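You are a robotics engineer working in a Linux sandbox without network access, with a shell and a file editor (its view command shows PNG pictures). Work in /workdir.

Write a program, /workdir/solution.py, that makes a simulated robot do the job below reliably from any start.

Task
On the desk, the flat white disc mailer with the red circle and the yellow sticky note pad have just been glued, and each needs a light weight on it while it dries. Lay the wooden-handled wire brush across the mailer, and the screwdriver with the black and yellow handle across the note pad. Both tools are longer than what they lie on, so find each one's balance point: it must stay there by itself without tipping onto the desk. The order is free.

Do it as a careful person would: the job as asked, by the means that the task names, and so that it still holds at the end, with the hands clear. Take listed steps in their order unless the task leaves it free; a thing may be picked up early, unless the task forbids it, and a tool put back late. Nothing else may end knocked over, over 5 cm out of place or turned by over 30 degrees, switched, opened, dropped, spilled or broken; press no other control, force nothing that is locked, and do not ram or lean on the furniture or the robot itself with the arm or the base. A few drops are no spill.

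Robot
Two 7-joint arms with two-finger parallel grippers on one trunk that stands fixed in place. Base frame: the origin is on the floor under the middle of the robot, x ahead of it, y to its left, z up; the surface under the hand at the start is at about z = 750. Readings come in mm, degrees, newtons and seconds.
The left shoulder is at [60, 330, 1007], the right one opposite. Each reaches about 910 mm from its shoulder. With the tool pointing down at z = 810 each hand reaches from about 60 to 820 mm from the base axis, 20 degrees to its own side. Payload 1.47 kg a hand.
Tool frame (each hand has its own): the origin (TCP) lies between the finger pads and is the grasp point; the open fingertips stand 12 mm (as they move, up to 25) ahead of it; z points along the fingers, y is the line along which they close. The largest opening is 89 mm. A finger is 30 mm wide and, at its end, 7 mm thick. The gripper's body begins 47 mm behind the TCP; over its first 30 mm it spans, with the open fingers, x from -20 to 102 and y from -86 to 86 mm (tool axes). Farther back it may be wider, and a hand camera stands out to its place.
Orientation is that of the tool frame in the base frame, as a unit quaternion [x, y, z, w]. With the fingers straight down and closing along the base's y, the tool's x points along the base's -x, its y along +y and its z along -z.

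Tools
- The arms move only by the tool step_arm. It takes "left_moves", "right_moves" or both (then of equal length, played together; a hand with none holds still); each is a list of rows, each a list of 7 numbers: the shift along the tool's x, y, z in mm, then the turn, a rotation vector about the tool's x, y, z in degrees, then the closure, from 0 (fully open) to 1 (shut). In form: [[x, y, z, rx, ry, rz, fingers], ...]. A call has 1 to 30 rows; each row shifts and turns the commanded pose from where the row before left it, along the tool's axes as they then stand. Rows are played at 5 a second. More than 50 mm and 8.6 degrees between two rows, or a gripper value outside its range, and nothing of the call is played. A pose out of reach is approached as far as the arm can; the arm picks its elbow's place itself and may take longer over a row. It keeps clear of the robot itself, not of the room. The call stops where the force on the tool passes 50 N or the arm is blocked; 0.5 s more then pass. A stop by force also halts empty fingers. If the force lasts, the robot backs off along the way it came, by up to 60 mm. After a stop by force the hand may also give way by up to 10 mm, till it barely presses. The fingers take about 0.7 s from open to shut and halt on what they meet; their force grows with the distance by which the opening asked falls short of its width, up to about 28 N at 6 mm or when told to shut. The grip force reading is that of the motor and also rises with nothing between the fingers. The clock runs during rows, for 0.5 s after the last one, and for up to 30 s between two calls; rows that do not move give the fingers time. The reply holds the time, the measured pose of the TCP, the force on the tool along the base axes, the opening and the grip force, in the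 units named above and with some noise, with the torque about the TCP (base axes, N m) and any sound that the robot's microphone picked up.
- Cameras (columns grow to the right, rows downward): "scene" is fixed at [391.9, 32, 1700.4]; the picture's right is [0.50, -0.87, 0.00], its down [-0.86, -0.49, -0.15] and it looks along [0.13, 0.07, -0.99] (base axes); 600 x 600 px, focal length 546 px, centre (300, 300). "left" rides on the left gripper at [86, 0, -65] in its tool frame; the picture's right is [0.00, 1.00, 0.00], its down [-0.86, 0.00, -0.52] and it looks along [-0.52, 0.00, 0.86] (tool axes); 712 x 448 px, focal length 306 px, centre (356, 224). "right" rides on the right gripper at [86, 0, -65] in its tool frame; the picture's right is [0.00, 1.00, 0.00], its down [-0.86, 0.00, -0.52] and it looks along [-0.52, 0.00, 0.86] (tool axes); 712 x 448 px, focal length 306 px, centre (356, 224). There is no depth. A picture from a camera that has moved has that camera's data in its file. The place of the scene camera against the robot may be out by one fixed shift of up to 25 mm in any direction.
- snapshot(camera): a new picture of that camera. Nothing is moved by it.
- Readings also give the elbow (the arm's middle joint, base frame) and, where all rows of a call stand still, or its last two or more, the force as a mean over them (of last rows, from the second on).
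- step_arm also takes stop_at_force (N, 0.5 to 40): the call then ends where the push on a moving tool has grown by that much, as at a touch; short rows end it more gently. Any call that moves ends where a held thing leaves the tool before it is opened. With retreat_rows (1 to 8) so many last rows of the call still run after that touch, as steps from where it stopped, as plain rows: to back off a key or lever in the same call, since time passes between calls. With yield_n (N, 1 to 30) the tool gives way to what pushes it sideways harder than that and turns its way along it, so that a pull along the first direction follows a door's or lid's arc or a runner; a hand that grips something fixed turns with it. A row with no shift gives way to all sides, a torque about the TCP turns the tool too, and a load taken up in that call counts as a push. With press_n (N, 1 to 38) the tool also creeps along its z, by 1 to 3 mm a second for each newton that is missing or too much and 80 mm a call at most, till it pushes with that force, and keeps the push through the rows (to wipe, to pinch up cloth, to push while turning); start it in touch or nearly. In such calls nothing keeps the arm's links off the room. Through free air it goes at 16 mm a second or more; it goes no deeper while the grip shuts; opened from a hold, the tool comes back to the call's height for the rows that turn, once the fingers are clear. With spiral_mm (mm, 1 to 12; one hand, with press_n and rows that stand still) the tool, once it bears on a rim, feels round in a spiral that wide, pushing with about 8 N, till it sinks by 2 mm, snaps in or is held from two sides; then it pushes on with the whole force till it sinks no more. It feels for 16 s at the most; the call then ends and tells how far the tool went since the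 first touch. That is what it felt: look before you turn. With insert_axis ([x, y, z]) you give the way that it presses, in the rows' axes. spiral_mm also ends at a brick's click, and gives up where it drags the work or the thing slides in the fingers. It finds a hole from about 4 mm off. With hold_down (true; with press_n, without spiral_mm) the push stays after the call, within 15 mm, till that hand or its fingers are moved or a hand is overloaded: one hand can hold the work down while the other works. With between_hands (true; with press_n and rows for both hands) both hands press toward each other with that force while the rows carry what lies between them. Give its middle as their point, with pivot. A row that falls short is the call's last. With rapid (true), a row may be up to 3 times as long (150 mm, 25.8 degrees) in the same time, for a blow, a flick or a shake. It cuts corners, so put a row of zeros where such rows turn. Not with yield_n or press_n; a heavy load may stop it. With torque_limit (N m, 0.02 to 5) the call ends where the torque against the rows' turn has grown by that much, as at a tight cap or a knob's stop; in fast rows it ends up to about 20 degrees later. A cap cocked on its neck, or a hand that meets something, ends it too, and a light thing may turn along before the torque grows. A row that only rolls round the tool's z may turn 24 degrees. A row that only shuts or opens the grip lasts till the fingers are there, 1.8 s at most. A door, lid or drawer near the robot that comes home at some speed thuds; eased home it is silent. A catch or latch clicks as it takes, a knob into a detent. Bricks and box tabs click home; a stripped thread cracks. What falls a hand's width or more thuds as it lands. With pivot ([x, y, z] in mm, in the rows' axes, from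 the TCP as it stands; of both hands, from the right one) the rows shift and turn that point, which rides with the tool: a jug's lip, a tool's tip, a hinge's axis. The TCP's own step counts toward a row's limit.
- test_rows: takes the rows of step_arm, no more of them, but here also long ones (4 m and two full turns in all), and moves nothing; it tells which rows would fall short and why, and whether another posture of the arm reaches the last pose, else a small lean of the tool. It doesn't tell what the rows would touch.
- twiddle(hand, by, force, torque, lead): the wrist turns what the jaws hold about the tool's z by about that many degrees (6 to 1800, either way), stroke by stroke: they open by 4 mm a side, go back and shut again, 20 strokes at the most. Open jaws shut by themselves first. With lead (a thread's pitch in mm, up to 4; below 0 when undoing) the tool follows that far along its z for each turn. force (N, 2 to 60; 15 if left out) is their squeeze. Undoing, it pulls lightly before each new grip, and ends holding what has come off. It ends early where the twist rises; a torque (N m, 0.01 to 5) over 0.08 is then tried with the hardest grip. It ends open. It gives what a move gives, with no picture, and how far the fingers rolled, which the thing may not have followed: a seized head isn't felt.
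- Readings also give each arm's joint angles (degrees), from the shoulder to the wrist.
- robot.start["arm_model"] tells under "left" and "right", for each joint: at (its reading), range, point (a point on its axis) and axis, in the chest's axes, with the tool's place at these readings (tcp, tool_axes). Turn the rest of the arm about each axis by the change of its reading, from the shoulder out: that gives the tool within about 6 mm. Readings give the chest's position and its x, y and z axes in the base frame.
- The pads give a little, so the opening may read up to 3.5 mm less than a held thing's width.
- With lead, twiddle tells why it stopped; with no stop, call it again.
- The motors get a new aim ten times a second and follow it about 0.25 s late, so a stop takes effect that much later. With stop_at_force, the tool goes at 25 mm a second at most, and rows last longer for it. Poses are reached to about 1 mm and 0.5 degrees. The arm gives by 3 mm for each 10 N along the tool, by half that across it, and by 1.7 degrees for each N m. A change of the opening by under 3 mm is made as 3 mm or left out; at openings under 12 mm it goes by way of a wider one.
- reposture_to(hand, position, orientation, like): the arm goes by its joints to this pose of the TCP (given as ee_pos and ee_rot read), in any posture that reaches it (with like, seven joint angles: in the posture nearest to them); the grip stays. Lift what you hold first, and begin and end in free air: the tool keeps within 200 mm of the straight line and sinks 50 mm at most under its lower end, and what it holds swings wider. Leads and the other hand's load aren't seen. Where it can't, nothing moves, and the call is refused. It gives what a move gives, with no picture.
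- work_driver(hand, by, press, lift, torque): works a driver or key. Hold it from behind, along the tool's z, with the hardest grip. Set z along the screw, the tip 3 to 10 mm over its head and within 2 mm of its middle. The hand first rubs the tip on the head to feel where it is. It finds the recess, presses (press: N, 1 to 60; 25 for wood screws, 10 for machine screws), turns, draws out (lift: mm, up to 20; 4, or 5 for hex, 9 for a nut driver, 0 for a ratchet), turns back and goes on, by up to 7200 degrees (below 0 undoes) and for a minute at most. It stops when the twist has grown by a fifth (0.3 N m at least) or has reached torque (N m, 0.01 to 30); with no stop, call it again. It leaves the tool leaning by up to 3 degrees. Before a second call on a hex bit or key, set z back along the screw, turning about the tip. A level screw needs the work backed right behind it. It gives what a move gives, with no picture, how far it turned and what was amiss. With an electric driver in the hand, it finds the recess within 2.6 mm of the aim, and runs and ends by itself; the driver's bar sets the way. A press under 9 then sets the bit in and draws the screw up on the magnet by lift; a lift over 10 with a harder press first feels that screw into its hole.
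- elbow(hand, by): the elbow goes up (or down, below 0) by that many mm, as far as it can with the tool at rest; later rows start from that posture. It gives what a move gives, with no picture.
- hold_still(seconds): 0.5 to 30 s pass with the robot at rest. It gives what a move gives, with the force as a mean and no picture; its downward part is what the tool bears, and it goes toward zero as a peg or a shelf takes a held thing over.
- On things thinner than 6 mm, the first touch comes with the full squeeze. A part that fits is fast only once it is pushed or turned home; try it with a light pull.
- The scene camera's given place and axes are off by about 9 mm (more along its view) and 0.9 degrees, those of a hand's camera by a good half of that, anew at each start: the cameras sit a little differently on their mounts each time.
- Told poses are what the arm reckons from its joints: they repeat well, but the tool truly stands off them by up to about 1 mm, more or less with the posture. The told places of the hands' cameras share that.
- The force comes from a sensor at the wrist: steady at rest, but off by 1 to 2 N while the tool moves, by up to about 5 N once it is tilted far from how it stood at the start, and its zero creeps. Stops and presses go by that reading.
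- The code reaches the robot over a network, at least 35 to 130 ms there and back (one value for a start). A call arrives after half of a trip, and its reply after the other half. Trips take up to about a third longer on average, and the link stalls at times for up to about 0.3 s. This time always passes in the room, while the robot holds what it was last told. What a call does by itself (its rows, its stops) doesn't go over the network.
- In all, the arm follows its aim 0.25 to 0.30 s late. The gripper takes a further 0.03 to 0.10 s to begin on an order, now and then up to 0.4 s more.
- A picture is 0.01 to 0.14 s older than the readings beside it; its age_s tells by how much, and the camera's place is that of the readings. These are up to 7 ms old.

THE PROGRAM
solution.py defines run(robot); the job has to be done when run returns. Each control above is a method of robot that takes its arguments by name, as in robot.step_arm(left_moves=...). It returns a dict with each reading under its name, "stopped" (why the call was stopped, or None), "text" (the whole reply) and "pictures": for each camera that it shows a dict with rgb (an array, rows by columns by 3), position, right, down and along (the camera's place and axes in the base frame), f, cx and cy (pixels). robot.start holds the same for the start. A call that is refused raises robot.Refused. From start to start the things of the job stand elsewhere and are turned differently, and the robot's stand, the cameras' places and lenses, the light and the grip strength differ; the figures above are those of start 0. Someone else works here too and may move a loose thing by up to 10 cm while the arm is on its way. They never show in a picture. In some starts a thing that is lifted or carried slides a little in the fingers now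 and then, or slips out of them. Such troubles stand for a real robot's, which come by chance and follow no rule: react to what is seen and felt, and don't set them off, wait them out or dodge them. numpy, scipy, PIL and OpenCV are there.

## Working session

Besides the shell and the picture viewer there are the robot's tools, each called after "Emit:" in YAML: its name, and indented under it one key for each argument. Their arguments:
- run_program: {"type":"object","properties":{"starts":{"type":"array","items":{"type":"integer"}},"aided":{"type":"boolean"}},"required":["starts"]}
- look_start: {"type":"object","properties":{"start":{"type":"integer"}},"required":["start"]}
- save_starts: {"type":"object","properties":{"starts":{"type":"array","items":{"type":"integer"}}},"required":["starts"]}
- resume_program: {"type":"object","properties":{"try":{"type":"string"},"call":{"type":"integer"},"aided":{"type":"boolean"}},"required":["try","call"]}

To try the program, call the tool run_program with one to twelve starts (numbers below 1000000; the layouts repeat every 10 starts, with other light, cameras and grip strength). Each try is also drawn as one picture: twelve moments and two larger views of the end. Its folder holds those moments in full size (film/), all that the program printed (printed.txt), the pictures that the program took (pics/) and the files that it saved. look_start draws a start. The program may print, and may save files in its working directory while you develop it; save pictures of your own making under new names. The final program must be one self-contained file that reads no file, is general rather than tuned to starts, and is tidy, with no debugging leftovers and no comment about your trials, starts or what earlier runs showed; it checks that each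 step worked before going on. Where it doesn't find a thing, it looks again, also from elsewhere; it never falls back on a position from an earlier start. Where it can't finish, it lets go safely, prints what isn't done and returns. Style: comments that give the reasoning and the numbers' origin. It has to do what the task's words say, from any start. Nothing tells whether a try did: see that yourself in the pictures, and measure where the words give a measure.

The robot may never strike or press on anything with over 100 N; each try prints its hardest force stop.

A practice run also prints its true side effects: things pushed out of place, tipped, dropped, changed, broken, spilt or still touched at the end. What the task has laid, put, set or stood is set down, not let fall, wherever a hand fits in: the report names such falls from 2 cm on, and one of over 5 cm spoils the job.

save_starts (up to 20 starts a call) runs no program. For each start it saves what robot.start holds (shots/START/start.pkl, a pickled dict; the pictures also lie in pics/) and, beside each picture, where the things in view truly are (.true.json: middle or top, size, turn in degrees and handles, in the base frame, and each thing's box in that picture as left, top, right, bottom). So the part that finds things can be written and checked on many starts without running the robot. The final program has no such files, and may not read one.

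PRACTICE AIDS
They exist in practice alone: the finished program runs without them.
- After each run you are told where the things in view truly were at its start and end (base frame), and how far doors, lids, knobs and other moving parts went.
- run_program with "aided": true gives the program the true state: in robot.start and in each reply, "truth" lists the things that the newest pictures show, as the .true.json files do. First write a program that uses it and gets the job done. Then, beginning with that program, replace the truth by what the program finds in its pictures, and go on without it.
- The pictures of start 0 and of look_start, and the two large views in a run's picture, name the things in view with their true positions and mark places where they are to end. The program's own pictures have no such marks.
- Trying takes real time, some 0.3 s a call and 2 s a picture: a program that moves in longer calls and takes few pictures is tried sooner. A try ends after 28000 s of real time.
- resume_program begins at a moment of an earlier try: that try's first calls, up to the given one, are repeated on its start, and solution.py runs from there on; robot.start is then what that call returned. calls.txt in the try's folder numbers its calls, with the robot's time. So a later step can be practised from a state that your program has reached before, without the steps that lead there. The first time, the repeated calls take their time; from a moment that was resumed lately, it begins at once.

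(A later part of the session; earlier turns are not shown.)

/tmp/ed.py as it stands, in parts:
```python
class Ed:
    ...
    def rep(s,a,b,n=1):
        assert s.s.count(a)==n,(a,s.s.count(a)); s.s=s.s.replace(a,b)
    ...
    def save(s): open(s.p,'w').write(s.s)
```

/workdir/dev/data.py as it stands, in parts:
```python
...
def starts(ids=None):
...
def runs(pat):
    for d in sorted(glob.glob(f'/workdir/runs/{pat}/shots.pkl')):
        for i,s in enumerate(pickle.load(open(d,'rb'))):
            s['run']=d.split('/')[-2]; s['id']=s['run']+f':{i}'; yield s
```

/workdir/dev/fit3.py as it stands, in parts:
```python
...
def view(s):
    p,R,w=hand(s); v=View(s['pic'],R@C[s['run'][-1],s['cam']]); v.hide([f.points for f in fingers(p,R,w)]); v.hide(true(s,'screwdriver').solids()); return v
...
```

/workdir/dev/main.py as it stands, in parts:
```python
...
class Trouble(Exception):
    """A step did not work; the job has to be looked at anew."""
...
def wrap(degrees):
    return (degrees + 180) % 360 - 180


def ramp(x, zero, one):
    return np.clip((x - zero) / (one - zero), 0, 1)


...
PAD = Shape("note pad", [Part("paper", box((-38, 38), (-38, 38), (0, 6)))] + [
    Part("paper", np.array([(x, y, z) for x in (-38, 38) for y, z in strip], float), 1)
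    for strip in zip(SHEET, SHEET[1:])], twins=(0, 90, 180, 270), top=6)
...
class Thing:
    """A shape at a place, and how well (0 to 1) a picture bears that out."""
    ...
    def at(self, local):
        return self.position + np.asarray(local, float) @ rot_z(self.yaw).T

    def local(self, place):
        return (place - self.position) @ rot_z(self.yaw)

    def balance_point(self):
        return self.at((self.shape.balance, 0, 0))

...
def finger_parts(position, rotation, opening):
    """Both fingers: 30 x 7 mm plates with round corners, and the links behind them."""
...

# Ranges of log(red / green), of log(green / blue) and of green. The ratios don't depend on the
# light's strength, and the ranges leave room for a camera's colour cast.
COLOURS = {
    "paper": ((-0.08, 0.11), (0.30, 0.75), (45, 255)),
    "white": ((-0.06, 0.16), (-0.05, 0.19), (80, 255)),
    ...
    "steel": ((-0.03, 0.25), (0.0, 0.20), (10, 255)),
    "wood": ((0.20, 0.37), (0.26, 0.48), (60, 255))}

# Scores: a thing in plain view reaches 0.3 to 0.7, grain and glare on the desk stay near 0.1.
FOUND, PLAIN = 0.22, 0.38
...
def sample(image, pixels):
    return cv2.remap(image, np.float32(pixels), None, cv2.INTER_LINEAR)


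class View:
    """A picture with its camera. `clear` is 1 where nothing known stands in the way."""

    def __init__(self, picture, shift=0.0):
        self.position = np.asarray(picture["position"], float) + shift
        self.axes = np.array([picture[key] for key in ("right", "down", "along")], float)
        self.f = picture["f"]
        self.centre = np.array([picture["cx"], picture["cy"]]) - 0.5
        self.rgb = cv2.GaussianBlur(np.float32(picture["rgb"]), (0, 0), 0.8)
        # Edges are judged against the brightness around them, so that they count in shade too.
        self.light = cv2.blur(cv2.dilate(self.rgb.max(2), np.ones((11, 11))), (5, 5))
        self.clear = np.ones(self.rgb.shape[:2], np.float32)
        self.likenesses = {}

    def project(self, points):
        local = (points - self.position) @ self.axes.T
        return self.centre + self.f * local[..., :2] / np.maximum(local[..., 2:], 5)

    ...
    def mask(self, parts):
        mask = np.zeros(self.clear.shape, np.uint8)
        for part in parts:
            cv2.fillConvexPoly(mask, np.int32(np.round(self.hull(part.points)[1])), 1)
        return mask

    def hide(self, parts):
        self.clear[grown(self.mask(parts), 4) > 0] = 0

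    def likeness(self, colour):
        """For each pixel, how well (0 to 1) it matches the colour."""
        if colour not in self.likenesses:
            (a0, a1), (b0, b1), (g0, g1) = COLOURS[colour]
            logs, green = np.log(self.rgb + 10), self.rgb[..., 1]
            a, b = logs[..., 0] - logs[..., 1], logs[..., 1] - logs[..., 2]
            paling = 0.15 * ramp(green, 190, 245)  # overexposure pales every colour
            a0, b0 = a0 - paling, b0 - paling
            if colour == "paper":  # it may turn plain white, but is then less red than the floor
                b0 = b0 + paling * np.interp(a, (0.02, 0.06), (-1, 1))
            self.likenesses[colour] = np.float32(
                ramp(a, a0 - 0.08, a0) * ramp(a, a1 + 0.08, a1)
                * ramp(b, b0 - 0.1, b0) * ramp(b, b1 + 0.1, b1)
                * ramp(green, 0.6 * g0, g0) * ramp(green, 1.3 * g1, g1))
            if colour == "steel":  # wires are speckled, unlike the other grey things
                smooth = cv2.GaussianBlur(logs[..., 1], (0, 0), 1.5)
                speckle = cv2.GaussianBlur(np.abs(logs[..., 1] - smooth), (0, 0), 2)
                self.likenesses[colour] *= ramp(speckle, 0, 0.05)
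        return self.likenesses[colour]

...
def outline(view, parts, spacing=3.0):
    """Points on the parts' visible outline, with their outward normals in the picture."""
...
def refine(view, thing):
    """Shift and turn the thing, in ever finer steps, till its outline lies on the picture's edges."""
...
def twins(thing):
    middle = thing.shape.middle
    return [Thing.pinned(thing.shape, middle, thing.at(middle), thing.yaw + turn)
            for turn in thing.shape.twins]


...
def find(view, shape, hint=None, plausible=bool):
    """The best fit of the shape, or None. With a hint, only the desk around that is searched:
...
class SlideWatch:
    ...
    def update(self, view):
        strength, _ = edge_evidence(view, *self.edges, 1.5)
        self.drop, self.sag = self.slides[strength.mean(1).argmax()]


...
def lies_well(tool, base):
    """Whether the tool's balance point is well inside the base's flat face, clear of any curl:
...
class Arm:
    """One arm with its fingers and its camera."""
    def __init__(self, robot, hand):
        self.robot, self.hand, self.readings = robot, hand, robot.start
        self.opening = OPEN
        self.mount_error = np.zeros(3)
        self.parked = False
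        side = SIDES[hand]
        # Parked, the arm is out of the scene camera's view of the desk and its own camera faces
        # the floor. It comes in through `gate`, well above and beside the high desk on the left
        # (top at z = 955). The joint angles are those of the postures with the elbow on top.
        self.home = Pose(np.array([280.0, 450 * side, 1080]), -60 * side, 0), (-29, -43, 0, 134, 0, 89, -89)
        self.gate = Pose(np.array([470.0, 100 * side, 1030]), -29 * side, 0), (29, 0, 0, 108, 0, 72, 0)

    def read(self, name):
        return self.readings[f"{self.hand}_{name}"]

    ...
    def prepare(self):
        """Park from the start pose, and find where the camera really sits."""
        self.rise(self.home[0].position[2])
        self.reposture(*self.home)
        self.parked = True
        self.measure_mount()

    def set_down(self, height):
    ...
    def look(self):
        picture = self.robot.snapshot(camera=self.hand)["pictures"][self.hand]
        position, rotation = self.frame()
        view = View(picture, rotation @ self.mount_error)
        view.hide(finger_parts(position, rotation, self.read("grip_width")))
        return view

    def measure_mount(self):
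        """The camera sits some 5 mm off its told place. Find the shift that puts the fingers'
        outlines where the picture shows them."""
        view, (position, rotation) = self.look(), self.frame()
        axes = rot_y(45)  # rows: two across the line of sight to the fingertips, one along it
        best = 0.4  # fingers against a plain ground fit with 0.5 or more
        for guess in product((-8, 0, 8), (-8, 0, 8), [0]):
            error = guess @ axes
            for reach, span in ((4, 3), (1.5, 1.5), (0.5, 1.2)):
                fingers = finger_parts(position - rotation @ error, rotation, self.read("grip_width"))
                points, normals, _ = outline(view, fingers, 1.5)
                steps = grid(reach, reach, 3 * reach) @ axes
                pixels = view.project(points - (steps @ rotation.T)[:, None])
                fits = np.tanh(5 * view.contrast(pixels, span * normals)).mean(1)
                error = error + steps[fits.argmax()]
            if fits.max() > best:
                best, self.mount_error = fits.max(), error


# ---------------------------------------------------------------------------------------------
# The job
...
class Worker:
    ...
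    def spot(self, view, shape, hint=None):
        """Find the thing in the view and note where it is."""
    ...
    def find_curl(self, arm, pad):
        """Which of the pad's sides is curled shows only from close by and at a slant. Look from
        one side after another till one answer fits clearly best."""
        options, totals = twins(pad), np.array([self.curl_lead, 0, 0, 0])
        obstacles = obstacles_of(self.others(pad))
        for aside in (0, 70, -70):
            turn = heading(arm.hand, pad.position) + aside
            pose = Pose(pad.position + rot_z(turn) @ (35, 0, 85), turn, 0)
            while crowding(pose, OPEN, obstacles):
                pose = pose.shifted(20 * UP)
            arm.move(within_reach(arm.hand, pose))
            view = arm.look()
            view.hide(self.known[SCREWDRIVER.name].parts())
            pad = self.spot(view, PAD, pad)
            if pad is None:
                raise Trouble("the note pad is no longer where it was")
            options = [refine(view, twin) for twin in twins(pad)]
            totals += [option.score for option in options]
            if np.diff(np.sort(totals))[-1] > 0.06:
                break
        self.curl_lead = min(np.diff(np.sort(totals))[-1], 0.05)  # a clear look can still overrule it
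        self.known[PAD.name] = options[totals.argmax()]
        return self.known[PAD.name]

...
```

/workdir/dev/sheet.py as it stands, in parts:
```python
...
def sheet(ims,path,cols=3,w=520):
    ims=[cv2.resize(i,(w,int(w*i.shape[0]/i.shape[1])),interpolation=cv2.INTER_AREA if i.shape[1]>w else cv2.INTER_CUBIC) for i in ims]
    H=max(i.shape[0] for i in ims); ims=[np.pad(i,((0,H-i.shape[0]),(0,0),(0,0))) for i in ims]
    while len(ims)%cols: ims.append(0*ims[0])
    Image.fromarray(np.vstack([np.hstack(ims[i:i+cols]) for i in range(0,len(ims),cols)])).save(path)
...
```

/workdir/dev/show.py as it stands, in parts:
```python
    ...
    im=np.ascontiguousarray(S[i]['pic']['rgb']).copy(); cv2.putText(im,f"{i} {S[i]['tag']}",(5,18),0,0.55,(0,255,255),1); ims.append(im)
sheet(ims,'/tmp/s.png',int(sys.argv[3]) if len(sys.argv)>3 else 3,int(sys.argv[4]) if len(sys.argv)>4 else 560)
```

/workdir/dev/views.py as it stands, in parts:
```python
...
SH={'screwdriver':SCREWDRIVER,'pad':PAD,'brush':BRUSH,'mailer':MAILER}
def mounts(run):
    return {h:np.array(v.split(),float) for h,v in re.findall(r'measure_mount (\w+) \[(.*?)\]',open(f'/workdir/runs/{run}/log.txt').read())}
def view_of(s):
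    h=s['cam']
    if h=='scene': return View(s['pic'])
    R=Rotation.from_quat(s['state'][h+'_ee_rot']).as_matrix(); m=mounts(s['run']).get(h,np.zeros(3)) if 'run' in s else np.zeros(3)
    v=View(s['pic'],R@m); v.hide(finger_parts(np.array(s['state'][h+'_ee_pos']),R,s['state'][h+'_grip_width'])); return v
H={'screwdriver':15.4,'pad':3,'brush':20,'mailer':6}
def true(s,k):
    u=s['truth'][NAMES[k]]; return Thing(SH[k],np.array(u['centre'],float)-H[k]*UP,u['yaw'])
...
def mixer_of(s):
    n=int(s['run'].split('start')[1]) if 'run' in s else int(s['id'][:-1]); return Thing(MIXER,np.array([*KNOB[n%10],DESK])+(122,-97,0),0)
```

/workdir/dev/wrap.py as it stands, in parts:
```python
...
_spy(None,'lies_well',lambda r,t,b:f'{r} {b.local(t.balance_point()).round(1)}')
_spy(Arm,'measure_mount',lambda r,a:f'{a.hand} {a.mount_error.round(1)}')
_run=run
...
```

```bash
cd /workdir; cat > dev/t_col.py <<'E'
"""Colour ratios of the materials in all start pictures -> /tmp/col.pkl"""
import sys; sys.path.insert(0,'/workdir/dev')
from views import *
def masks(s,v):
    out={}; sc=s['cam']=='scene'
    things={k:true(s,k) for k in SH if NAMES[k] in s['truth']}; things['mixer']=mixer_of(s)
    for k,t in things.items():
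        p=v.project(outline(v,t.parts())[0]); vis=sample(v.clear,p[None]).mean()
        if vis<0.85: continue
        t=refine(v,refine(v,t))
        parts=t.parts(); cov=v.clear==0
        for c in dict.fromkeys(q.colour for q in reversed(parts) if q.colour):
            m=(v.mask([q for q in parts if q.colour==c])>0)&~cov; cov|=m
            m=cv2.erode(np.uint8(m),np.ones((5,5)))>0
            if m.sum()>10: out[k[:3]+'_'+c]=m
    if not sc:
        h=s['cam']; R=Rotation.from_quat(s['state'][h+'_ee_rot']).as_matrix()
        out['finger']=cv2.erode(v.mask(finger_parts(np.array(s['state'][h+'_ee_pos']),R,s['state'][h+'_grip_width'])[::3]),np.ones((31,31)))>0
    return out
if __name__=='__main__':
    D=[]
    for s in starts():
        if s['cam']=='scene': continue
        v=view_of(s); D.append((s['id'],{k:np.median(v.rgb[m],0) for k,m in masks(s,v).items()}))
    pickle.dump(D,open('/tmp/col.pkl','wb'))
E
time python dev/t_col.py; python - <<'E'
import pickle,numpy as np
D=pickle.load(open('/tmp/col.pkl','rb'))
def ab(c): l=np.log(c+10); return np.array([l[0]-l[1],l[1]-l[2],c[1]])
for k in sorted({k for _,d in D for k in d}):
    A=np.array([ab(d[k]) for _,d in D if k in d]); print(k,len(A),*[np.percentile(A[:,j],[0,5,50,95,100]).round(2) for j in range(3)])
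for i,d in D:
    if i in('9l','9r'): print(i,{k:ab(c).round(2).tolist() for k,c in d.items()})
E
python - <<'E'
import sys; sys.path.insert(0,'/workdir/dev')
from t_col import *
def ab(c): l=np.log(c+10); return np.array([l[0]-l[1],l[1]-l[2],c[1]])
for s in list(runs('014_start9'))[5:8]:
    v=view_of(s); print(s['id'],{k:ab(np.median(v.rgb[m],0)).astype(float).round(2).tolist() for k,m in masks(s,v).items()})
E
```

```text
bru_wood 179 [0.16 0.21 0.27 0.36 0.55] [0.31 0.36 0.41 0.45 0.5 ] [ 24.58  77.49 145.88 189.94 213.11]
finger 280 [-0.07  0.07  0.13  0.18  0.22] [0.05 0.1  0.14 0.18 0.22] [16.17 22.89 29.25 37.83 53.64]
mai_red 198 [0.65 0.89 1.21 1.28 1.34] [-0.09 -0.03  0.    0.04  0.09] [ 27.28  32.87  43.15  93.51 127.99]
mai_white 198 [-0.09 -0.01  0.07  0.12  0.17] [-0.02  0.    0.09  0.14  0.16] [136.58 156.79 189.66 254.2  254.71]
mix_red 130 [0.35 0.53 0.67 0.76 0.81] [-0.02  0.04  0.07  0.11  0.16] [ 73.24  87.85 107.57 129.44 171.97]
pad_paper 147 [-0.17 -0.03  0.    0.04  0.09] [0.   0.03 0.15 0.33 0.46] [197.22 223.94 250.83 254.76 254.82]
scr_black 210 [-0.1   0.06  0.1   0.15  0.19] [0.03 0.09 0.13 0.16 0.2 ] [ 32.4   41.54  65.67 116.3  157.25]
scr_yellow 210 [-0.09  0.05  0.19  0.24  0.28] [0.13 0.38 0.74 0.87 0.93] [ 60.2  108.16 156.39 227.99 252.71]
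9l {'scr_yellow': [0.25, 0.6600000262260437, 127.70999908447266], 'scr_black': [0.1599999964237213, 0.1599999964237213, 50.34000015258789], 'pad_paper': [0.05000000074505806, 0.20000000298023224, 231.83999633789062], 'bru_wood': [0.3100000023841858, 0.4300000071525574, 155.6699981689453], 'mai_red': [1.2899999618530273, 0.03999999910593033, 34.4900016784668], 'mai_white': [0.14000000059604645, 0.14000000059604645, 156.6199951171875], 'mix_red': [0.6499999761581421, 0.10999999940395355, 112.75], 'finger': [0.14000000059604645, 0.1599999964237213, 28.639999389648438]}
9r {'scr_yellow': [0.20000000298023224, 0.7699999809265137, 167.89999389648438], 'scr_black': [0.10000000149011612, 0.12999999523162842, 69.37999725341797], 'pad_paper': [-0.0, 0.1599999964237213, 252.4199981689453], 'mai_red': [1.2599999904632568, 0.0, 39.630001068115234], 'mai_white': [0.09000000357627869, 0.10000000149011612, 179.4199981689453], 'mix_red': [0.6700000166893005, 0.07000000029802322, 109.95999908447266], 'finger': [0.11999999731779099, 0.12999999523162842, 29.200000762939453]}
014_start9:5 {'scr_yellow': [0.27, 0.91, 124.95], 'scr_black': [0.16, 0.16, 46.23], 'pad_paper': [0.14, 0.51, 151.97], 'mai_red': [1.13, 0.04, 75.23], 'mai_white': [0.01, 0.07, 253.07], 'finger': [0.18, 0.2, 26.14]}
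014_start9:6 {'scr_yellow': [0.27, 0.87, 120.51], 'scr_black': [0.16, 0.17, 71.92], 'pad_paper': [0.14, 0.5, 151.78], 'finger': [0.18, 0.22, 24.3]}
014_start9:7 {'pad_paper': [0.14, 0.5, 152.18], 'finger': [0.19, 0.2, 20.76]}
real	4m54.087s
user	5m18.494s
sys	0m18.683s
```

```bash
cd /workdir; cat > dev/t_col2.py <<'E'
import sys; sys.path.insert(0,'/workdir/dev')
from views import *
def tint(v): l=np.log(v.rgb+10); return l[...,:2]-l[...,1:]
def grey(v,w=0.08):
    T=tint(v)[::3,::3].reshape(-1,2); g=v.rgb[::3,::3,1].ravel(); T=T[(g>15)&(g<190)]; c=np.array([0.11,0.13])
    for w in(0.1,0.06,0.04,0.04): c=np.median(T[np.abs(T-c).max(1)<w],0)
    return c
D=[]; seen=set(); home={}
for pat in('00[6-9]*','01[014]*'):
  for s in runs(pat):
    h=s['cam']
    if h=='scene' or 'bring' in s['tag'] or not s['truth']: continue
    n=s['run'].split('start')[1]; key=(n,h,s['tag'],tuple(np.round(np.array(s['state'][h+'_ee_pos'])/40)))
    if key in seen: continue
    seen.add(key); v=view_of(s); T=tint(v); R=Rotation.from_quat(s['state'][h+'_ee_rot']).as_matrix(); m=mounts(s['run']).get(h,np.zeros(3))
    fm=cv2.erode(v.mask(finger_parts(np.array(s['state'][h+'_ee_pos']),R,s['state'][h+'_grip_width'])[::3]),np.ones((15,15)))>0
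    ref=dict(finger=np.median(T[fm],0),grey=grey(v))
    if 'measure_mount' in s['tag']: home[n,h]=dict(hfinger=ref['finger'],hgrey=ref['grey']); continue
    ref.update(home.get((n,h),{}))
    cov=v.clear==0
    for k in('screwdriver','brush','pad','mailer'):
        if NAMES[k] not in s['truth'] or s['truth'][NAMES[k]]['tilt']>15: continue
        t=true(s,k); parts=t.parts()
        if np.linalg.norm((t.at(t.shape.middle)-s['state'][h+'_ee_pos'])[:2])>110: cov|=v.mask(parts)>0; continue
        for c in dict.fromkeys(q.colour for q in reversed(parts) if q.colour):
            mk=(v.mask([q for q in parts if q.colour==c])>0)&~cov; cov|=mk; mk=cv2.erode(np.uint8(mk),np.ones((9,9)))>0
            if mk.sum()>30: D.append(dict(id=s['id'],c=c,t=np.median(T[mk],0),g=np.median(v.rgb[...,1][mk]),like=v.likeness(c)[mk].mean(),**ref))
pickle.dump(D,open('/tmp/col2.pkl','wb'))
E
time python dev/t_col2.py; python - <<'E'
import pickle,numpy as np
np.set_printoptions(suppress=True,precision=3)
D=[d for d in pickle.load(open('/tmp/col2.pkl','rb')) if 'hgrey' in d]
for r in('finger','grey','hfinger','hgrey'): print(r,np.mean([d[r] for d in D],0),np.std([d[r] for d in D],0))
for c in('paper','white','yellow','black','wood','red'):
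    E=[d for d in D if d['c']==c and d['g']<195]; A=[d for d in D if d['c']==c]
    T=np.array([d['t'] for d in E]); print(c,len(E),len(A),'like',np.percentile([d['like'] for d in A],[0,2,10,50]),'a',np.percentile(T[:,0],[0,5,50,95,100]),'b',np.percentile(T[:,1],[0,5,50,95,100]))
    print('    sd',T.std(0),*[(r,(T-np.array([d[r] for d in E])).std(0)) for r in('finger','grey','hfinger','hgrey')])
E
```

```text
finger [0.126 0.148] [0.041 0.031]
grey [0.081 0.102] [0.028 0.037]
hfinger [0.097 0.125] [0.027 0.021]
hgrey [0.098 0.166] [0.025 0.03 ]
paper 64 140 like [0.582 0.594 0.895 0.992] a [0.01  0.061 0.092 0.142 0.144] b [0.401 0.432 0.474 0.506 0.51 ]
    sd [0.026 0.023] ('finger', array([0.014, 0.024], dtype=float32)) ('grey', array([0.018, 0.031], dtype=float32)) ('hfinger', array([0.009, 0.015], dtype=float32)) ('hgrey', array([0.01 , 0.036], dtype=float32))
white 59 101 like [0.804 0.845 0.935 0.998] a [0.004 0.036 0.089 0.111 0.14 ] b [0.054 0.074 0.107 0.137 0.143]
    sd [0.025 0.022] ('finger', array([0.022, 0.015], dtype=float32)) ('grey', array([0.011, 0.017], dtype=float32)) ('hfinger', array([0.006, 0.007], dtype=float32)) ('hgrey', array([0.01 , 0.037], dtype=float32))
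yellow 124 175 like [0.302 0.365 0.574 0.761] a [-0.011  0.075  0.21   0.245  0.273] b [0.113 0.463 0.799 0.904 0.909]
    sd [0.054 0.139] ('finger', array([0.04 , 0.129], dtype=float32)) ('grey', array([0.048, 0.143], dtype=float32)) ('hfinger', array([0.043, 0.129], dtype=float32)) ('hgrey', array([0.045, 0.141], dtype=float32))
black 175 175 like [0.663 0.69  0.929 0.994] a [-0.014  0.049  0.095  0.134  0.147] b [0.067 0.084 0.121 0.163 0.167]
    sd [0.029 0.025] ('finger', array([0.015, 0.019], dtype=float32)) ('grey', array([0.021, 0.044], dtype=float32)) ('hfinger', array([0.01, 0.01], dtype=float32)) ('hgrey', array([0.013, 0.036], dtype=float32))
wood 179 183 like [0.64  0.685 0.847 0.921] a [0.164 0.218 0.281 0.325 0.352] b [0.301 0.329 0.379 0.42  0.433]
    sd [0.033 0.029] ('finger', array([0.021, 0.019], dtype=float32)) ('grey', array([0.028, 0.032], dtype=float32)) ('hfinger', array([0.022, 0.017], dtype=float32)) ('hgrey', array([0.025, 0.039], dtype=float32))
red 86 86 like [0.292 0.305 0.897 1.   ] a [0.227 0.289 0.951 1.151 1.177] b [-0.027 -0.008  0.027  0.1    0.131]
    sd [0.22  0.032] ('finger', array([0.22 , 0.025], dtype=float32)) ('grey', array([0.22 , 0.026], dtype=float32)) ('hfinger', array([0.222, 0.02 ], dtype=float32)) ('hgrey', array([0.218, 0.043], dtype=float32))
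real	0m41.937s
user	0m39.680s
sys	0m1.843s
```

```bash
cd /workdir
grep -h -A0 "FAKE" runs/014_*/log.txt | tr '\n' ';'; python - <<'E'
import sys; sys.path.insert(0,'/workdir/dev')
from views import *
ims=[]
for r in (1,3,5,7,8,9):
    S=list(runs(f'014_start{r}')); L=open(f'runs/014_start{r}/log.txt').read().split('\n')
    for i,l in enumerate(L):
        if 'FAKE' in l:
            j=next(k for k in range(i,len(L)) if 'bring/set_down' in L[k])
            fs=[k for k in range(i,j) if L[k].startswith('# find') and 'update' in L[k-1]+L[k-2]]
            n=int([x for x in L[i:fs[0]] if 'snap' in x][-1].split()[1]); print(r,n,l,[L[k][7:90] for k in fs])
            im=np.ascontiguousarray(S[n]['pic']['rgb']).copy(); cv2.putText(im,f'{r}:{n}',(5,30),0,1,(0,255,255),2); ims.append(im)
sheet(ims,'/tmp/s.png',4,400)
E
```

```text
# FAKE note pad [  4. -53.   0.] 7;--;# FAKE disc mailer [ 66. -26.   0.] -5;--;# FAKE note pad [38. 56.  0.] 4;--;# FAKE disc mailer [ -3. -45.   0.] -5;--;# FAKE note pad [13. 49.  0.] 0;--;# FAKE disc mailer [32. 36.  0.] 1;--;# FAKE note pad [  1. -77.   0.] 2;--;# FAKE disc mailer [-86.  44.   0.] -4;--;# FAKE note pad [19. 75.  0.] 5;--;# FAKE disc mailer [-64.  -9.   0.] 9;--;# FAKE disc mailer [-46.   6.   0.] -2;Traceback (most recent call last):
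  File "<stdin>", line 10, in <module>
IndexError: list index out of range
```

View /tmp/s.png

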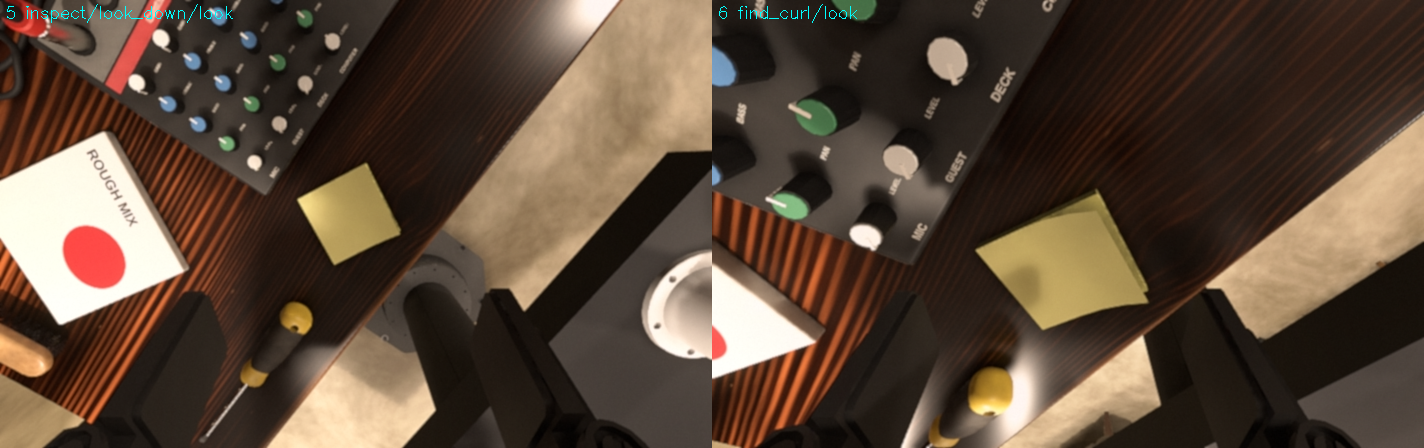

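```bash
cd /workdir; python - <<'E'
import sys; sys.path.insert(0,'/workdir/dev')
from views import *
ims=[]
for r in (1,3,5,7,8,9):
    S=list(runs(f'014_start{r}')); L=open(f'runs/014_start{r}/log.txt').read().split('\n')
    for i,l in enumerate(L):
        if 'FAKE' in l:
            j=next(k for k in range(i,len(L)) if 'bring/set_down' in L[k]); b=next(k for k in range(i,len(L)) if 'bring/look' in L[k])
            fs=[k for k in range(b,j) if L[k].startswith('# find')]
            n=int([x for x in L[i:(fs+[j])[0]] if 'snap' in x][-1].split()[1]); print(r,n,l,[L[k][7:90] for k in fs], '' if fs else [x for x in L[i:j] if 'choose' in x])
            im=np.ascontiguousarray(S[n]['pic']['rgb']).copy(); cv2.putText(im,f'{r}:{n}',(5,30),0,1,(0,255,255),2); ims.append(im)
sheet(ims,'/tmp/s.png',4,400)
E
```

```text
1 20 # FAKE note pad [  4. -53.   0.] 7 [] ["# choose ('right', -42, 33, 0, 0, 29) -> [ 397. -335.  756.] 66 slant 15 (0.7s)", "# choose ('right', -42, 33, 0, 0, 29) -> [ 397. -335.  756.] 66 slant 15 (0.6s)"]
1 48 # FAKE disc mailer [ 66. -26.   0.] -5 ['disc mailer [697.   -9.8 750. ] 11.0 s=0.34 ERR [-0.3 -1.7] 0.0 tilt 0 (1.4s)'] 
3 25 # FAKE note pad [38. 56.  0.] 4 [] ["# choose ('left', -42, 33, 180, 0, 29) -> [372. -89. 756.] -169 slant 42 (0.5s)", "# choose ('left', -42, 33, 180, 0, 29) -> [372. -89. 756.] -169 slant 42 (0.5s)"]
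3 65 # FAKE disc mailer [ -3. -45.   0.] -5 ['disc mailer [524.9  49.6 750. ] -174.2 s=0.36 ERR [-3.4  4.8] -0.2 tilt 0 (1.6s)'] 
5 18 # FAKE note pad [13. 49.  0.] 0 [] ["# choose ('left', -42, 33, 0, 0, 29) -> [428. -68. 756.] -86 slant -5 (0.2s)", "# choose ('left', -42, 33, 0, 0, 29) -> [428. -68. 756.] -86 slant -5 (0.3s)", "# choose ('left', -42, 33, 0, 0, 29) -> [428. -68. 756.] -86 slant -5 (0.3s)"]
5 44 # FAKE disc mailer [32. 36.  0.] 1 ['disc mailer [595.2 -39.9 750. ] 96.8 s=0.22 ERR [1.4 1.6] -0.2 tilt 0 (1.3s)'] 
7 24 # FAKE note pad [  1. -77.   0.] 2 [] ["# choose ('right', -42, 33, 0, 0, 29) -> [ 442. -261.  756.] 129 slant 15 (0.5s)", "# choose ('right', -42, 33, 0, 0, 29) -> [ 442. -261.  756.] 129 slant 15 (0.6s)", "# choose ('right', -42, 33, 0, 0, 29) -> [ 442. -261.  756.] 129 slant 15 (0.6s)"]
7 51 # FAKE disc mailer [-86.  44.   0.] -4 [] ["# choose ('left', 35, 30, 0, 8, 29) -> [500.  20. 762.] -10 (0.1s)", "# choose ('left', 35, 30, 0, 8, 29) -> [500.  20. 762.] -10 (0.1s)"]
8 24 # FAKE note pad [19. 75.  0.] 5 [] ["# choose ('left', -42, 33, 0, 0, 29) -> [ 384. -274.  756.] -137 slant 15 (0.4s)", "# choose ('left', -42, 33, 0, 0, 29) -> [ 384. -274.  756.] -137 slant 15 (0.4s)"]
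8 51 # FAKE disc mailer [-64.  -9.   0.] 9 ['disc mailer [589.2 -17.6 750. ] -158.1 s=0.29 ERR [-0.1  2.9] -0.1 tilt 0 (1.6s)'] 
9 28 # FAKE disc mailer [-46.   6.   0.] -2 ['disc mailer [643.  -13.8 750. ] 149.6 s=0.31 ERR [-0.4  0.6] 0.6 tilt 0 (1.7s)'] 
```

View /tmp/s.png

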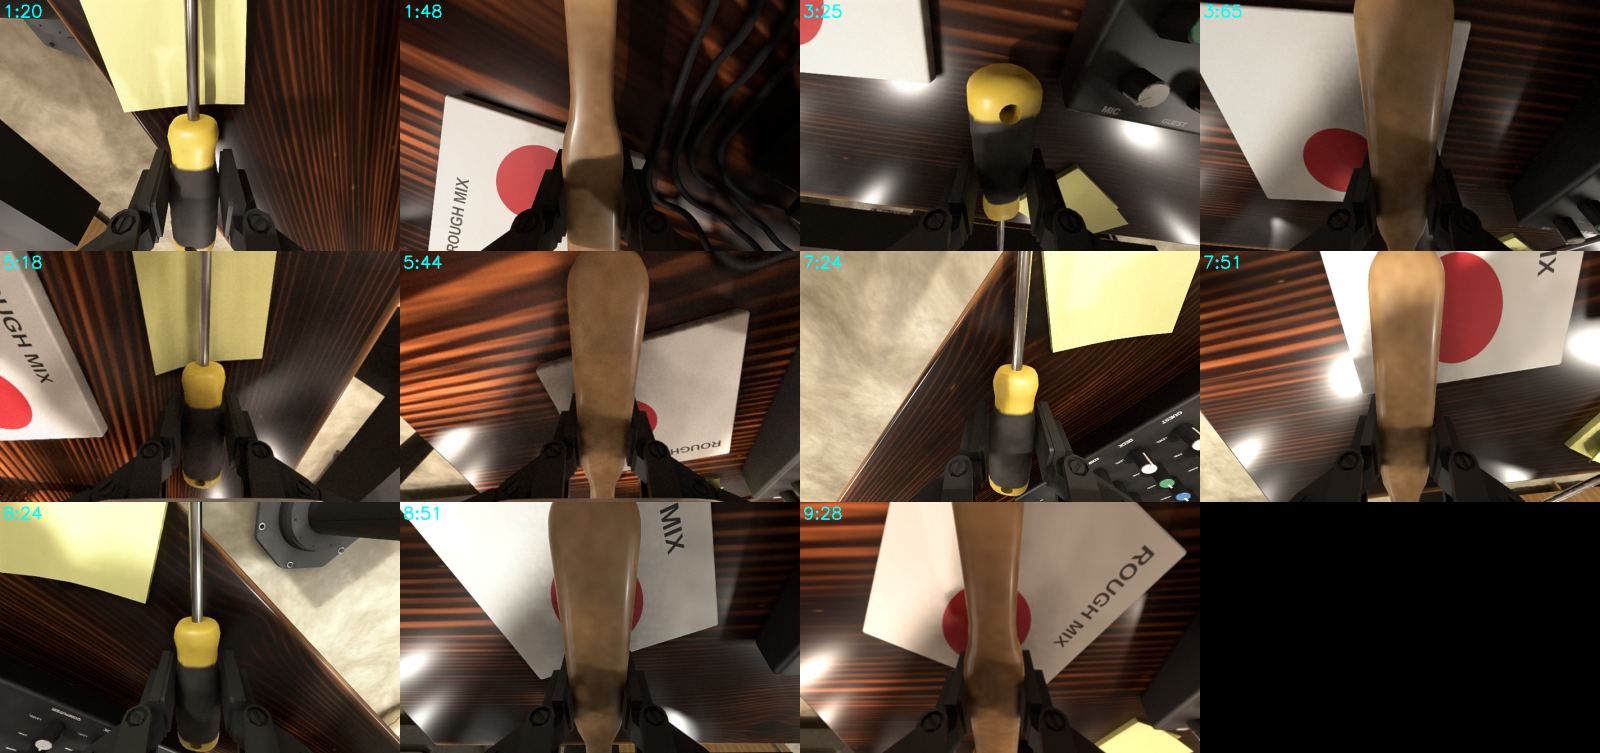

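```bash
cd /workdir; cat dev/ed.py; cp dev/main.py dev/main_v3b.py; python - <<'E'
import sys; sys.path.insert(0,'dev')
from ed import Ed
e=Ed()
e.rep('''# Ranges of log(red / green), of log(green / blue) and of green. The ratios don't depend on the
# light's strength, and the ranges leave room for a camera's colour cast.
COLOURS = {
    "paper": ((-0.08, 0.11), (0.30, 0.75), (45, 255)),''','''# Ranges of the tint, log(red / green) and log(green / blue), and of green. The tint doesn't depend
# on the light's strength; the ranges reach from direct light to the warmer shade, and 0.04 beyond.
COLOURS = {
    "paper": ((-0.08, 0.14), (0.30, 0.75), (45, 255)),''')
e.rep('''    "wood": ((0.20, 0.37), (0.26, 0.48), (60, 255))}
''','''    "wood": ((0.20, 0.37), (0.26, 0.48), (60, 255))}
FINGER_TINT = (0.097, 0.125)  # of the parked fingers, as a mean over many cameras
''')
e.rep('''    """A picture with its camera. `clear` is 1 where nothing known stands in the way."""

    def __init__(self, picture, shift=0.0):''','''    """A picture with its camera, which sits `shift` off its told place and adds `cast` to every
    tint. `clear` is 1 where nothing known stands in the way."""

    def __init__(self, picture, shift=0.0, cast=0.0):''')
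e.rep('''        self.clear = np.ones(self.rgb.shape[:2], np.float32)
''','''        self.burnt = ramp(self.rgb[..., 1], 190, 245)  # overexposure pales every tint, the cast too
        self.tint = -np.diff(np.log(self.rgb + 10)) - cast * (1 - self.burnt[..., None])
        self.clear = np.ones(self.rgb.shape[:2], np.float32)
''')
e.rep('''            logs, green = np.log(self.rgb + 10), self.rgb[..., 1]
            a, b = logs[..., 0] - logs[..., 1], logs[..., 1] - logs[..., 2]
            paling = 0.15 * ramp(green, 190, 245)  # overexposure pales every colour
''','''            a, b, green, paling = self.tint[..., 0], self.tint[..., 1], self.rgb[..., 1], 0.15 * self.burnt
''')
e.rep('''                smooth = cv2.GaussianBlur(logs[..., 1], (0, 0), 1.5)
                speckle = cv2.GaussianBlur(np.abs(logs[..., 1] - smooth), (0, 0), 2)
''','''                shade = np.log(green + 10)
                speckle = cv2.GaussianBlur(np.abs(shade - cv2.GaussianBlur(shade, (0, 0), 1.5)), (0, 0), 2)
''')
e.rep('''        self.mount_error = np.zeros(3)
''','''        self.mount_error, self.cast = np.zeros(3), 0.0
''')
e.rep('''        """Park from the start pose, and find where the camera really sits."""''','''        """Park from the start pose, and set the camera right."""''')
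e.rep('''        self.measure_mount()
''','''        self.calibrate()
''')
e.rep('View(picture, rotation @ self.mount_error)','View(picture, rotation @ self.mount_error, self.cast)')
e.rep('''    def measure_mount(self):
        """The camera sits some 5 mm off its told place. Find the shift that puts the fingers'
        outlines where the picture shows them."""''','''    def calibrate(self):
        """The camera sits some 5 mm off its told place. Find the shift that puts the fingers'
        outlines where the picture shows them, and take its colour cast from their tint."""''')
e.rep('''                best, self.mount_error = fits.max(), error
''','''                best, self.mount_error = fits.max(), error
                plates = view.mask(part for part in fingers if part.colour) > 0
                self.cast = np.median(view.tint[plates], 0) - FINGER_TINT
''')
e.rep('''            pad = self.spot(view, PAD, pad)
            if pad is None:
                raise Trouble("the note pad is no longer where it was")
            options = [refine(view, twin) for twin in twins(pad)]
            totals += [option.score for option in options]
            if np.diff(np.sort(totals))[-1] > 0.06:
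                break
''','''            pad = self.spot(view, PAD, pad) or pad  # with the curl on a wrong side, it may not fit
            fits = [refine(view, twin) for twin in twins(pad)]
            if max(fit.score for fit in fits) > FOUND:
                options, totals = fits, totals + [fit.score for fit in fits]
                if np.diff(np.sort(totals))[-1] > 0.06:
                    break
        if not options:
            raise Trouble("the note pad does not show from close by")
''')
e.rep('options, totals = twins(pad), np.array([self.curl_lead, 0, 0, 0])','options, totals = [], np.array([self.curl_lead, 0, 0, 0])')
e.save()
E
sed -i "s/_spy(Arm,'measure_mount',lambda r,a:f'{a.hand} {a.mount_error.round(1)}')/_spy(Arm,'calibrate',lambda r,a:f'measure_mount {a.hand} {a.mount_error.round(1)} cast {np.round(a.cast,3)}')/" dev/wrap.py; tail -7 dev/wrap.py
python - <<'E'
import re
p='/workdir/dev/views.py'; s=open(p).read()
s=s.replace("def view_of(s):","""_CAL=pickle.load(open('/workdir/dev/cal.pkl','rb')) if os.path.exists('/workdir/dev/cal.pkl') else {}
class _Fake:
    def __init__(s,x): s.start=x['state']; s.x=x
    def snapshot(s,camera): return dict(pictures={camera:s.x['pic']})
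def recal():
    for d in sorted(glob.glob('/workdir/runs/*/shots.pkl')):
        run=d.split('/')[-2]
        if run<'006' or (run,'left') in _CAL: continue
        for x in pickle.load(open(d,'rb'))[:2]:
            if 'prepare' in x['tag'] or 'mount' in x['tag']: a=Arm(_Fake(x),x['cam']); a.calibrate(); _CAL[run,x['cam']]=a.mount_error,a.cast
    pickle.dump(_CAL,open('/workdir/dev/cal.pkl','wb'))
def view_of(s):""").replace("m=mounts(s['run']).get(h,np.zeros(3)) if 'run' in s else np.zeros(3)","m,c=_CAL.get((s.get('run'),h),(np.zeros(3),0.))").replace("View(s['pic'],R@m)","View(s['pic'],R@m,c)")
open(p,'w').write(s)
E
python -c "
import sys; sys.path.insert(0,'/workdir/dev')
import views; views.recal(); import numpy as np
C=np.array([np.broadcast_to(c,2) for m,c in views._CAL.values()]); print(len(C),C.mean(0),C.std(0),C.min(0),C.max(0),views._CAL['014_start9','left'],(C[:,0]==0).sum())"
```

```text
class Ed:
    def __init__(s,p='/workdir/dev/main.py'): s.p=p; s.s=open(p).read()
    def rep(s,a,b,n=1):
        assert s.s.count(a)==n,(a,s.s.count(a)); s.s=s.s.replace(a,b)
    def between(s,a,b,new):
        i=s.s.index(a); j=s.s.index(b,i); s.s=s.s[:i]+new+s.s[j:]
    def save(s): open(s.p,'w').write(s.s)
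_spy(SlideWatch,'update',lambda r,w,v:f'{w.sag:.1f} {w.drop:.0f}')
_spy(None,'lies_well',lambda r,t,b:f'{r} {b.local(t.balance_point()).round(1)}')
_spy(Arm,'calibrate',lambda r,a:f'measure_mount {a.hand} {a.mount_error.round(1)} cast {np.round(a.cast,3)}')
_run=run
def run(robot):
    try: _run(_Proxy(robot))
    finally: _pk.dump(_SHOTS,open('shots.pkl','wb'))
96 [0.00093028 0.00145714] [0.02870231 0.02009001] [-0.10487854 -0.04595613] [0.06921268 0.04016757] (array([-3.35875721,  1.5       ,  5.12652416]), array([0.06921268, 0.04009759])) 0
```

```bash
cd /workdir; cat > dev/t_scene.py <<'E'
import sys; sys.path.insert(0,'/workdir/dev')
import main; from views import *
from multiprocessing import Pool
cv2.setNumThreads(1)
S=[]
for r in ('006_start0','006_start1','007_start2','009_start13','009_start14','009_start15','011_start26','011_start17','011_start18','011_start29'):
    S.append([s for s in runs(r) if s['cam']=='scene'][0])
def one(a):
    i,ca,cb,gain=a; s=S[i]; pic=dict(s['pic']); pic['rgb']=np.uint8(np.clip(pic['rgb']*gain*np.exp([ca*1.08,0,-cb*1.08]),0,255))
    # clipped stays clipped
    pic['rgb'][s['pic']['rgb']>=253]=255
    v=View(pic); out=[]
    for k in ('mixer','screwdriver','brush','mailer','pad'):
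        t=mixer_of(s) if k=='mixer' else true(s,k); f=find(v,t.shape)
        ok=f is not None and np.linalg.norm(f.position-t.position)<60
        out.append(f.score if ok else (-1 if f else 0))
        if f and k!='mixer': v.hide(p for p in f.parts() if p.colour)
    return out
with Pool(2) as P:
  for c in((0,0,1),(.08,0,1),(-.1,0,1),(0,.06,1),(0,-.06,1),(.07,-.05,.8)):
    R=np.array(P.map(one,[(i,*c) for i in range(len(S))])); print(c,'min',R.min(0).round(2),'med',np.median(R,0).round(2),'miss',(R<=0).sum(0),flush=True)
E
time python dev/t_scene.py
```

```text
(0, 0, 1) min [0.35 0.31 0.46 0.55 0.52] med [0.4  0.4  0.63 0.73 0.71] miss [0 0 0 0 0]
(0.08, 0, 1) min [0.38 0.27 0.33 0.59 0.56] med [0.45 0.35 0.59 0.73 0.73] miss [0 0 0 0 0]
(-0.1, 0, 1) min [0.23 0.3  0.   0.53 0.5 ] med [0.33 0.37 0.13 0.72 0.67] miss [0 0 5 0 0]
(0, 0.06, 1) min [0.   0.3  0.47 0.57 0.52] med [0.14 0.38 0.53 0.7  0.71] miss [5 0 0 0 0]
(0, -0.06, 1) min [0.36 0.28 0.38 0.55 0.53] med [0.41 0.38 0.63 0.74 0.71] miss [0 0 0 0 0]
(0.07, -0.05, 0.8) min [0.36 0.23 0.38 0.   0.  ] med [0.46 0.31 0.59 0.66 0.43] miss [0 0 0 1 1]
real	3m7.752s
user	5m25.941s
sys	0m0.955s
```

```bash
cd /workdir; python - <<'E'
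import sys; sys.path.insert(0,'dev')
from ed import Ed
e=Ed()
e.rep('"red": ((0.45, 2.0), (-0.12, 0.12), (5, 255))','"red": ((0.40, 2.0), (-0.12, 0.17), (5, 255))')
e.rep('"wood": ((0.20, 0.37)','"wood": ((0.17, 0.37)')
e.save()
E
cat > dev/t_follow.py <<'E'
"""Carry views: believed base = where it would be if this stop were the goal."""
import sys; sys.path.insert(0,'/workdir/dev')
import main; from views import *
from multiprocessing import Pool
cv2.setNumThreads(1); main.FOUND=0.0
def cases(run):
    S=list(runs(run)); out=[]; i=0
    while i<len(S):
        if 'carry' not in S[i]['tag']: i+=1; continue
        j=i
        while j+1<len(S) and 'carry' in S[j+1]['tag']: j+=1
        last=S[j]; tcp=np.array(last['state'][last['cam']+'_ee_pos'])
        a=min(('screwdriver','brush'),key=lambda k:np.linalg.norm(true(last,k).position-tcp)); b={'screwdriver':'pad','brush':'mailer'}[a]
        rel=true(last,b).local(true(last,a).balance_point())
        good=lies_well(true(last,a),true(last,b))
        for n in ([j,j-2,j-3,j-5] if good else [j] if run<'015' and run>='014' else []):
            if n<i: continue
            s=S[n]; t=true(s,a); B=true(s,b); d=(t.balance_point()-B.at(rel if good else (0,13*(b=='pad'),0)))*(1,1,0)
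            if np.linalg.norm(d)>105: continue
            bel=Thing(B.shape,B.position+d+(1.5,-1.5,0),B.yaw+(0.5 if n==j and good else 7))
            v=view_of(s); v.hide(t.parts()); mx=mixer_of(s); ml=true(s,'mailer')
            w=Worker.__new__(Worker); w.known={'mixer':mx,'disc mailer':ml}
            f=find(v,B.shape,bel,w.plausible)
            out.append(dict(id=s['id'],b=b,d=np.linalg.norm(d),old=refine(v,bel).score,new=f.score if f else 0,err=np.linalg.norm(f.position-B.position) if f else 999,yerr=abs(wrap(f.yaw-B.yaw)) if f else 999,tru=refine(v,B).score))
        i=j+1
    return out
R=[os.path.basename(d) for p in('010','011','014') for d in sorted(glob.glob(f'/workdir/runs/{p}*'))]
with Pool(2) as P: D=sum(P.map(cases,R),[])
pickle.dump(D,open('/tmp/follow.pkl','wb'))
for b in('pad','mailer'):
    print(b,'STILL',' '.join(f"{d['old']:.2f}/{d['new']:.2f}"+('!' if d['err']>10 else '') for d in D if d['b']==b and d['d']<5))
    print(b,'MOVED',' '.join(f"{d['d']:.0f}:{d['old']:.2f}/{d['new']:.2f}"+(f"!({d['err']:.0f},{d['tru']:.2f})" if d['err']>10 else '') for d in D if d['b']==b and d['d']>=20))
E
time python dev/t_follow.py
```

```text
pad STILL 0.18/0.18 0.18/0.18 0.59/0.59 0.19/0.19 0.18/0.18 0.22/0.22 0.16/0.16 0.60/0.60 0.15/0.15 0.15/0.15 0.60/0.61 0.61/0.61 0.66/0.66 0.18/0.18 0.64/0.64 0.20/0.20 0.19/0.19 0.21/0.21 0.61/0.61 0.21/0.21 0.19/0.19
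pad MOVED 49:0.00/0.41 74:0.01/0.65 28:0.00/0.16 42:0.01/0.25 68:0.00/0.46 40:0.15/0.65 58:0.04/0.68 98:0.00/0.43 50:0.01/0.45 74:0.00/0.67 27:0.01/0.30 41:0.00/0.35 65:0.00/0.52 41:0.01/0.27 61:0.00/0.37 101:0.00/0.17!(16,0.18) 27:0.08/0.23 40:0.01/0.27 67:0.01/0.46 39:0.21/0.62 59:0.04/0.69 98:0.00/0.42 34:0.01/0.51 49:0.00/0.67 81:0.00/0.69 30:0.06/0.09!(33,0.15) 44:0.01/0.15!(20,0.16) 75:0.01/0.01!(32,0.05) 49:0.03/0.26 73:0.01/0.21 99:0.00/0.07!(12,0.11) 47:0.19/0.66 70:0.01/0.62 45:0.03/0.71 67:0.01/0.64 50:0.01/0.43 74:0.01/0.62 50:0.04/0.74 38:0.10/0.73 57:0.03/0.74 67:0.00/0.30 43:0.02/0.74 26:0.10/0.71 39:0.02/0.72 66:0.02/0.62 47:0.00/0.16 71:0.00/0.13 71:0.01/0.66 36:0.00/0.15 56:0.01/0.15
mailer STILL 0.52/0.52 0.19/0.19 0.32/0.33 0.53/0.53 0.52/0.52 0.20/0.20 0.21/0.21 0.47/0.47 0.23/0.23 0.37/0.37 0.47/0.47 0.48/0.48 0.42/0.42 0.44/0.44 0.41/0.41 0.21/0.21 0.22/0.22 0.16/0.16 0.45/0.45 0.36/0.37
mailer MOVED 47:0.02/0.21 72:0.01/0.18!(18,0.22) 40:0.03/0.03!(39,0.15) 60:0.02/0.07!(34,0.11) 100:0.01/0.06!(154,0.05) 38:0.10/0.38 57:0.02/0.30 96:0.01/0.47 42:0.03/0.21 63:0.01/0.34 83:0.01/0.18 46:0.02/0.34 69:0.01/0.33 47:0.03/0.05!(31,0.11) 69:0.02/0.02!(148,0.07) 47:0.03/0.03!(48,0.10) 69:0.02/0.05!(46,0.12) 36:0.08/0.44 53:0.02/0.48 90:0.01/0.31 45:0.03/0.28 66:0.02/0.28 44:0.06/0.39 68:0.01/0.29 43:0.02/0.49 66:0.01/0.40 46:0.02/0.41 67:0.01/0.40 41:0.06/0.49 63:0.06/0.39 105:0.02/0.32 43:0.02/0.42 67:0.01/0.43 73:0.01/0.33 48:0.01/0.35 71:0.01/0.33 46:0.01/0.36 45:0.12/0.36 43:0.02/0.38 66:0.01/0.29 99:0.01/0.32 46:0.02/0.19 68:0.01/0.19 65:0.02/0.32 41:0.12/0.28 63:0.02/0.28 46:0.04/0.31 48:0.04/0.29
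real	2m4.476s
user	3m51.051s
sys	0m5.872s
```

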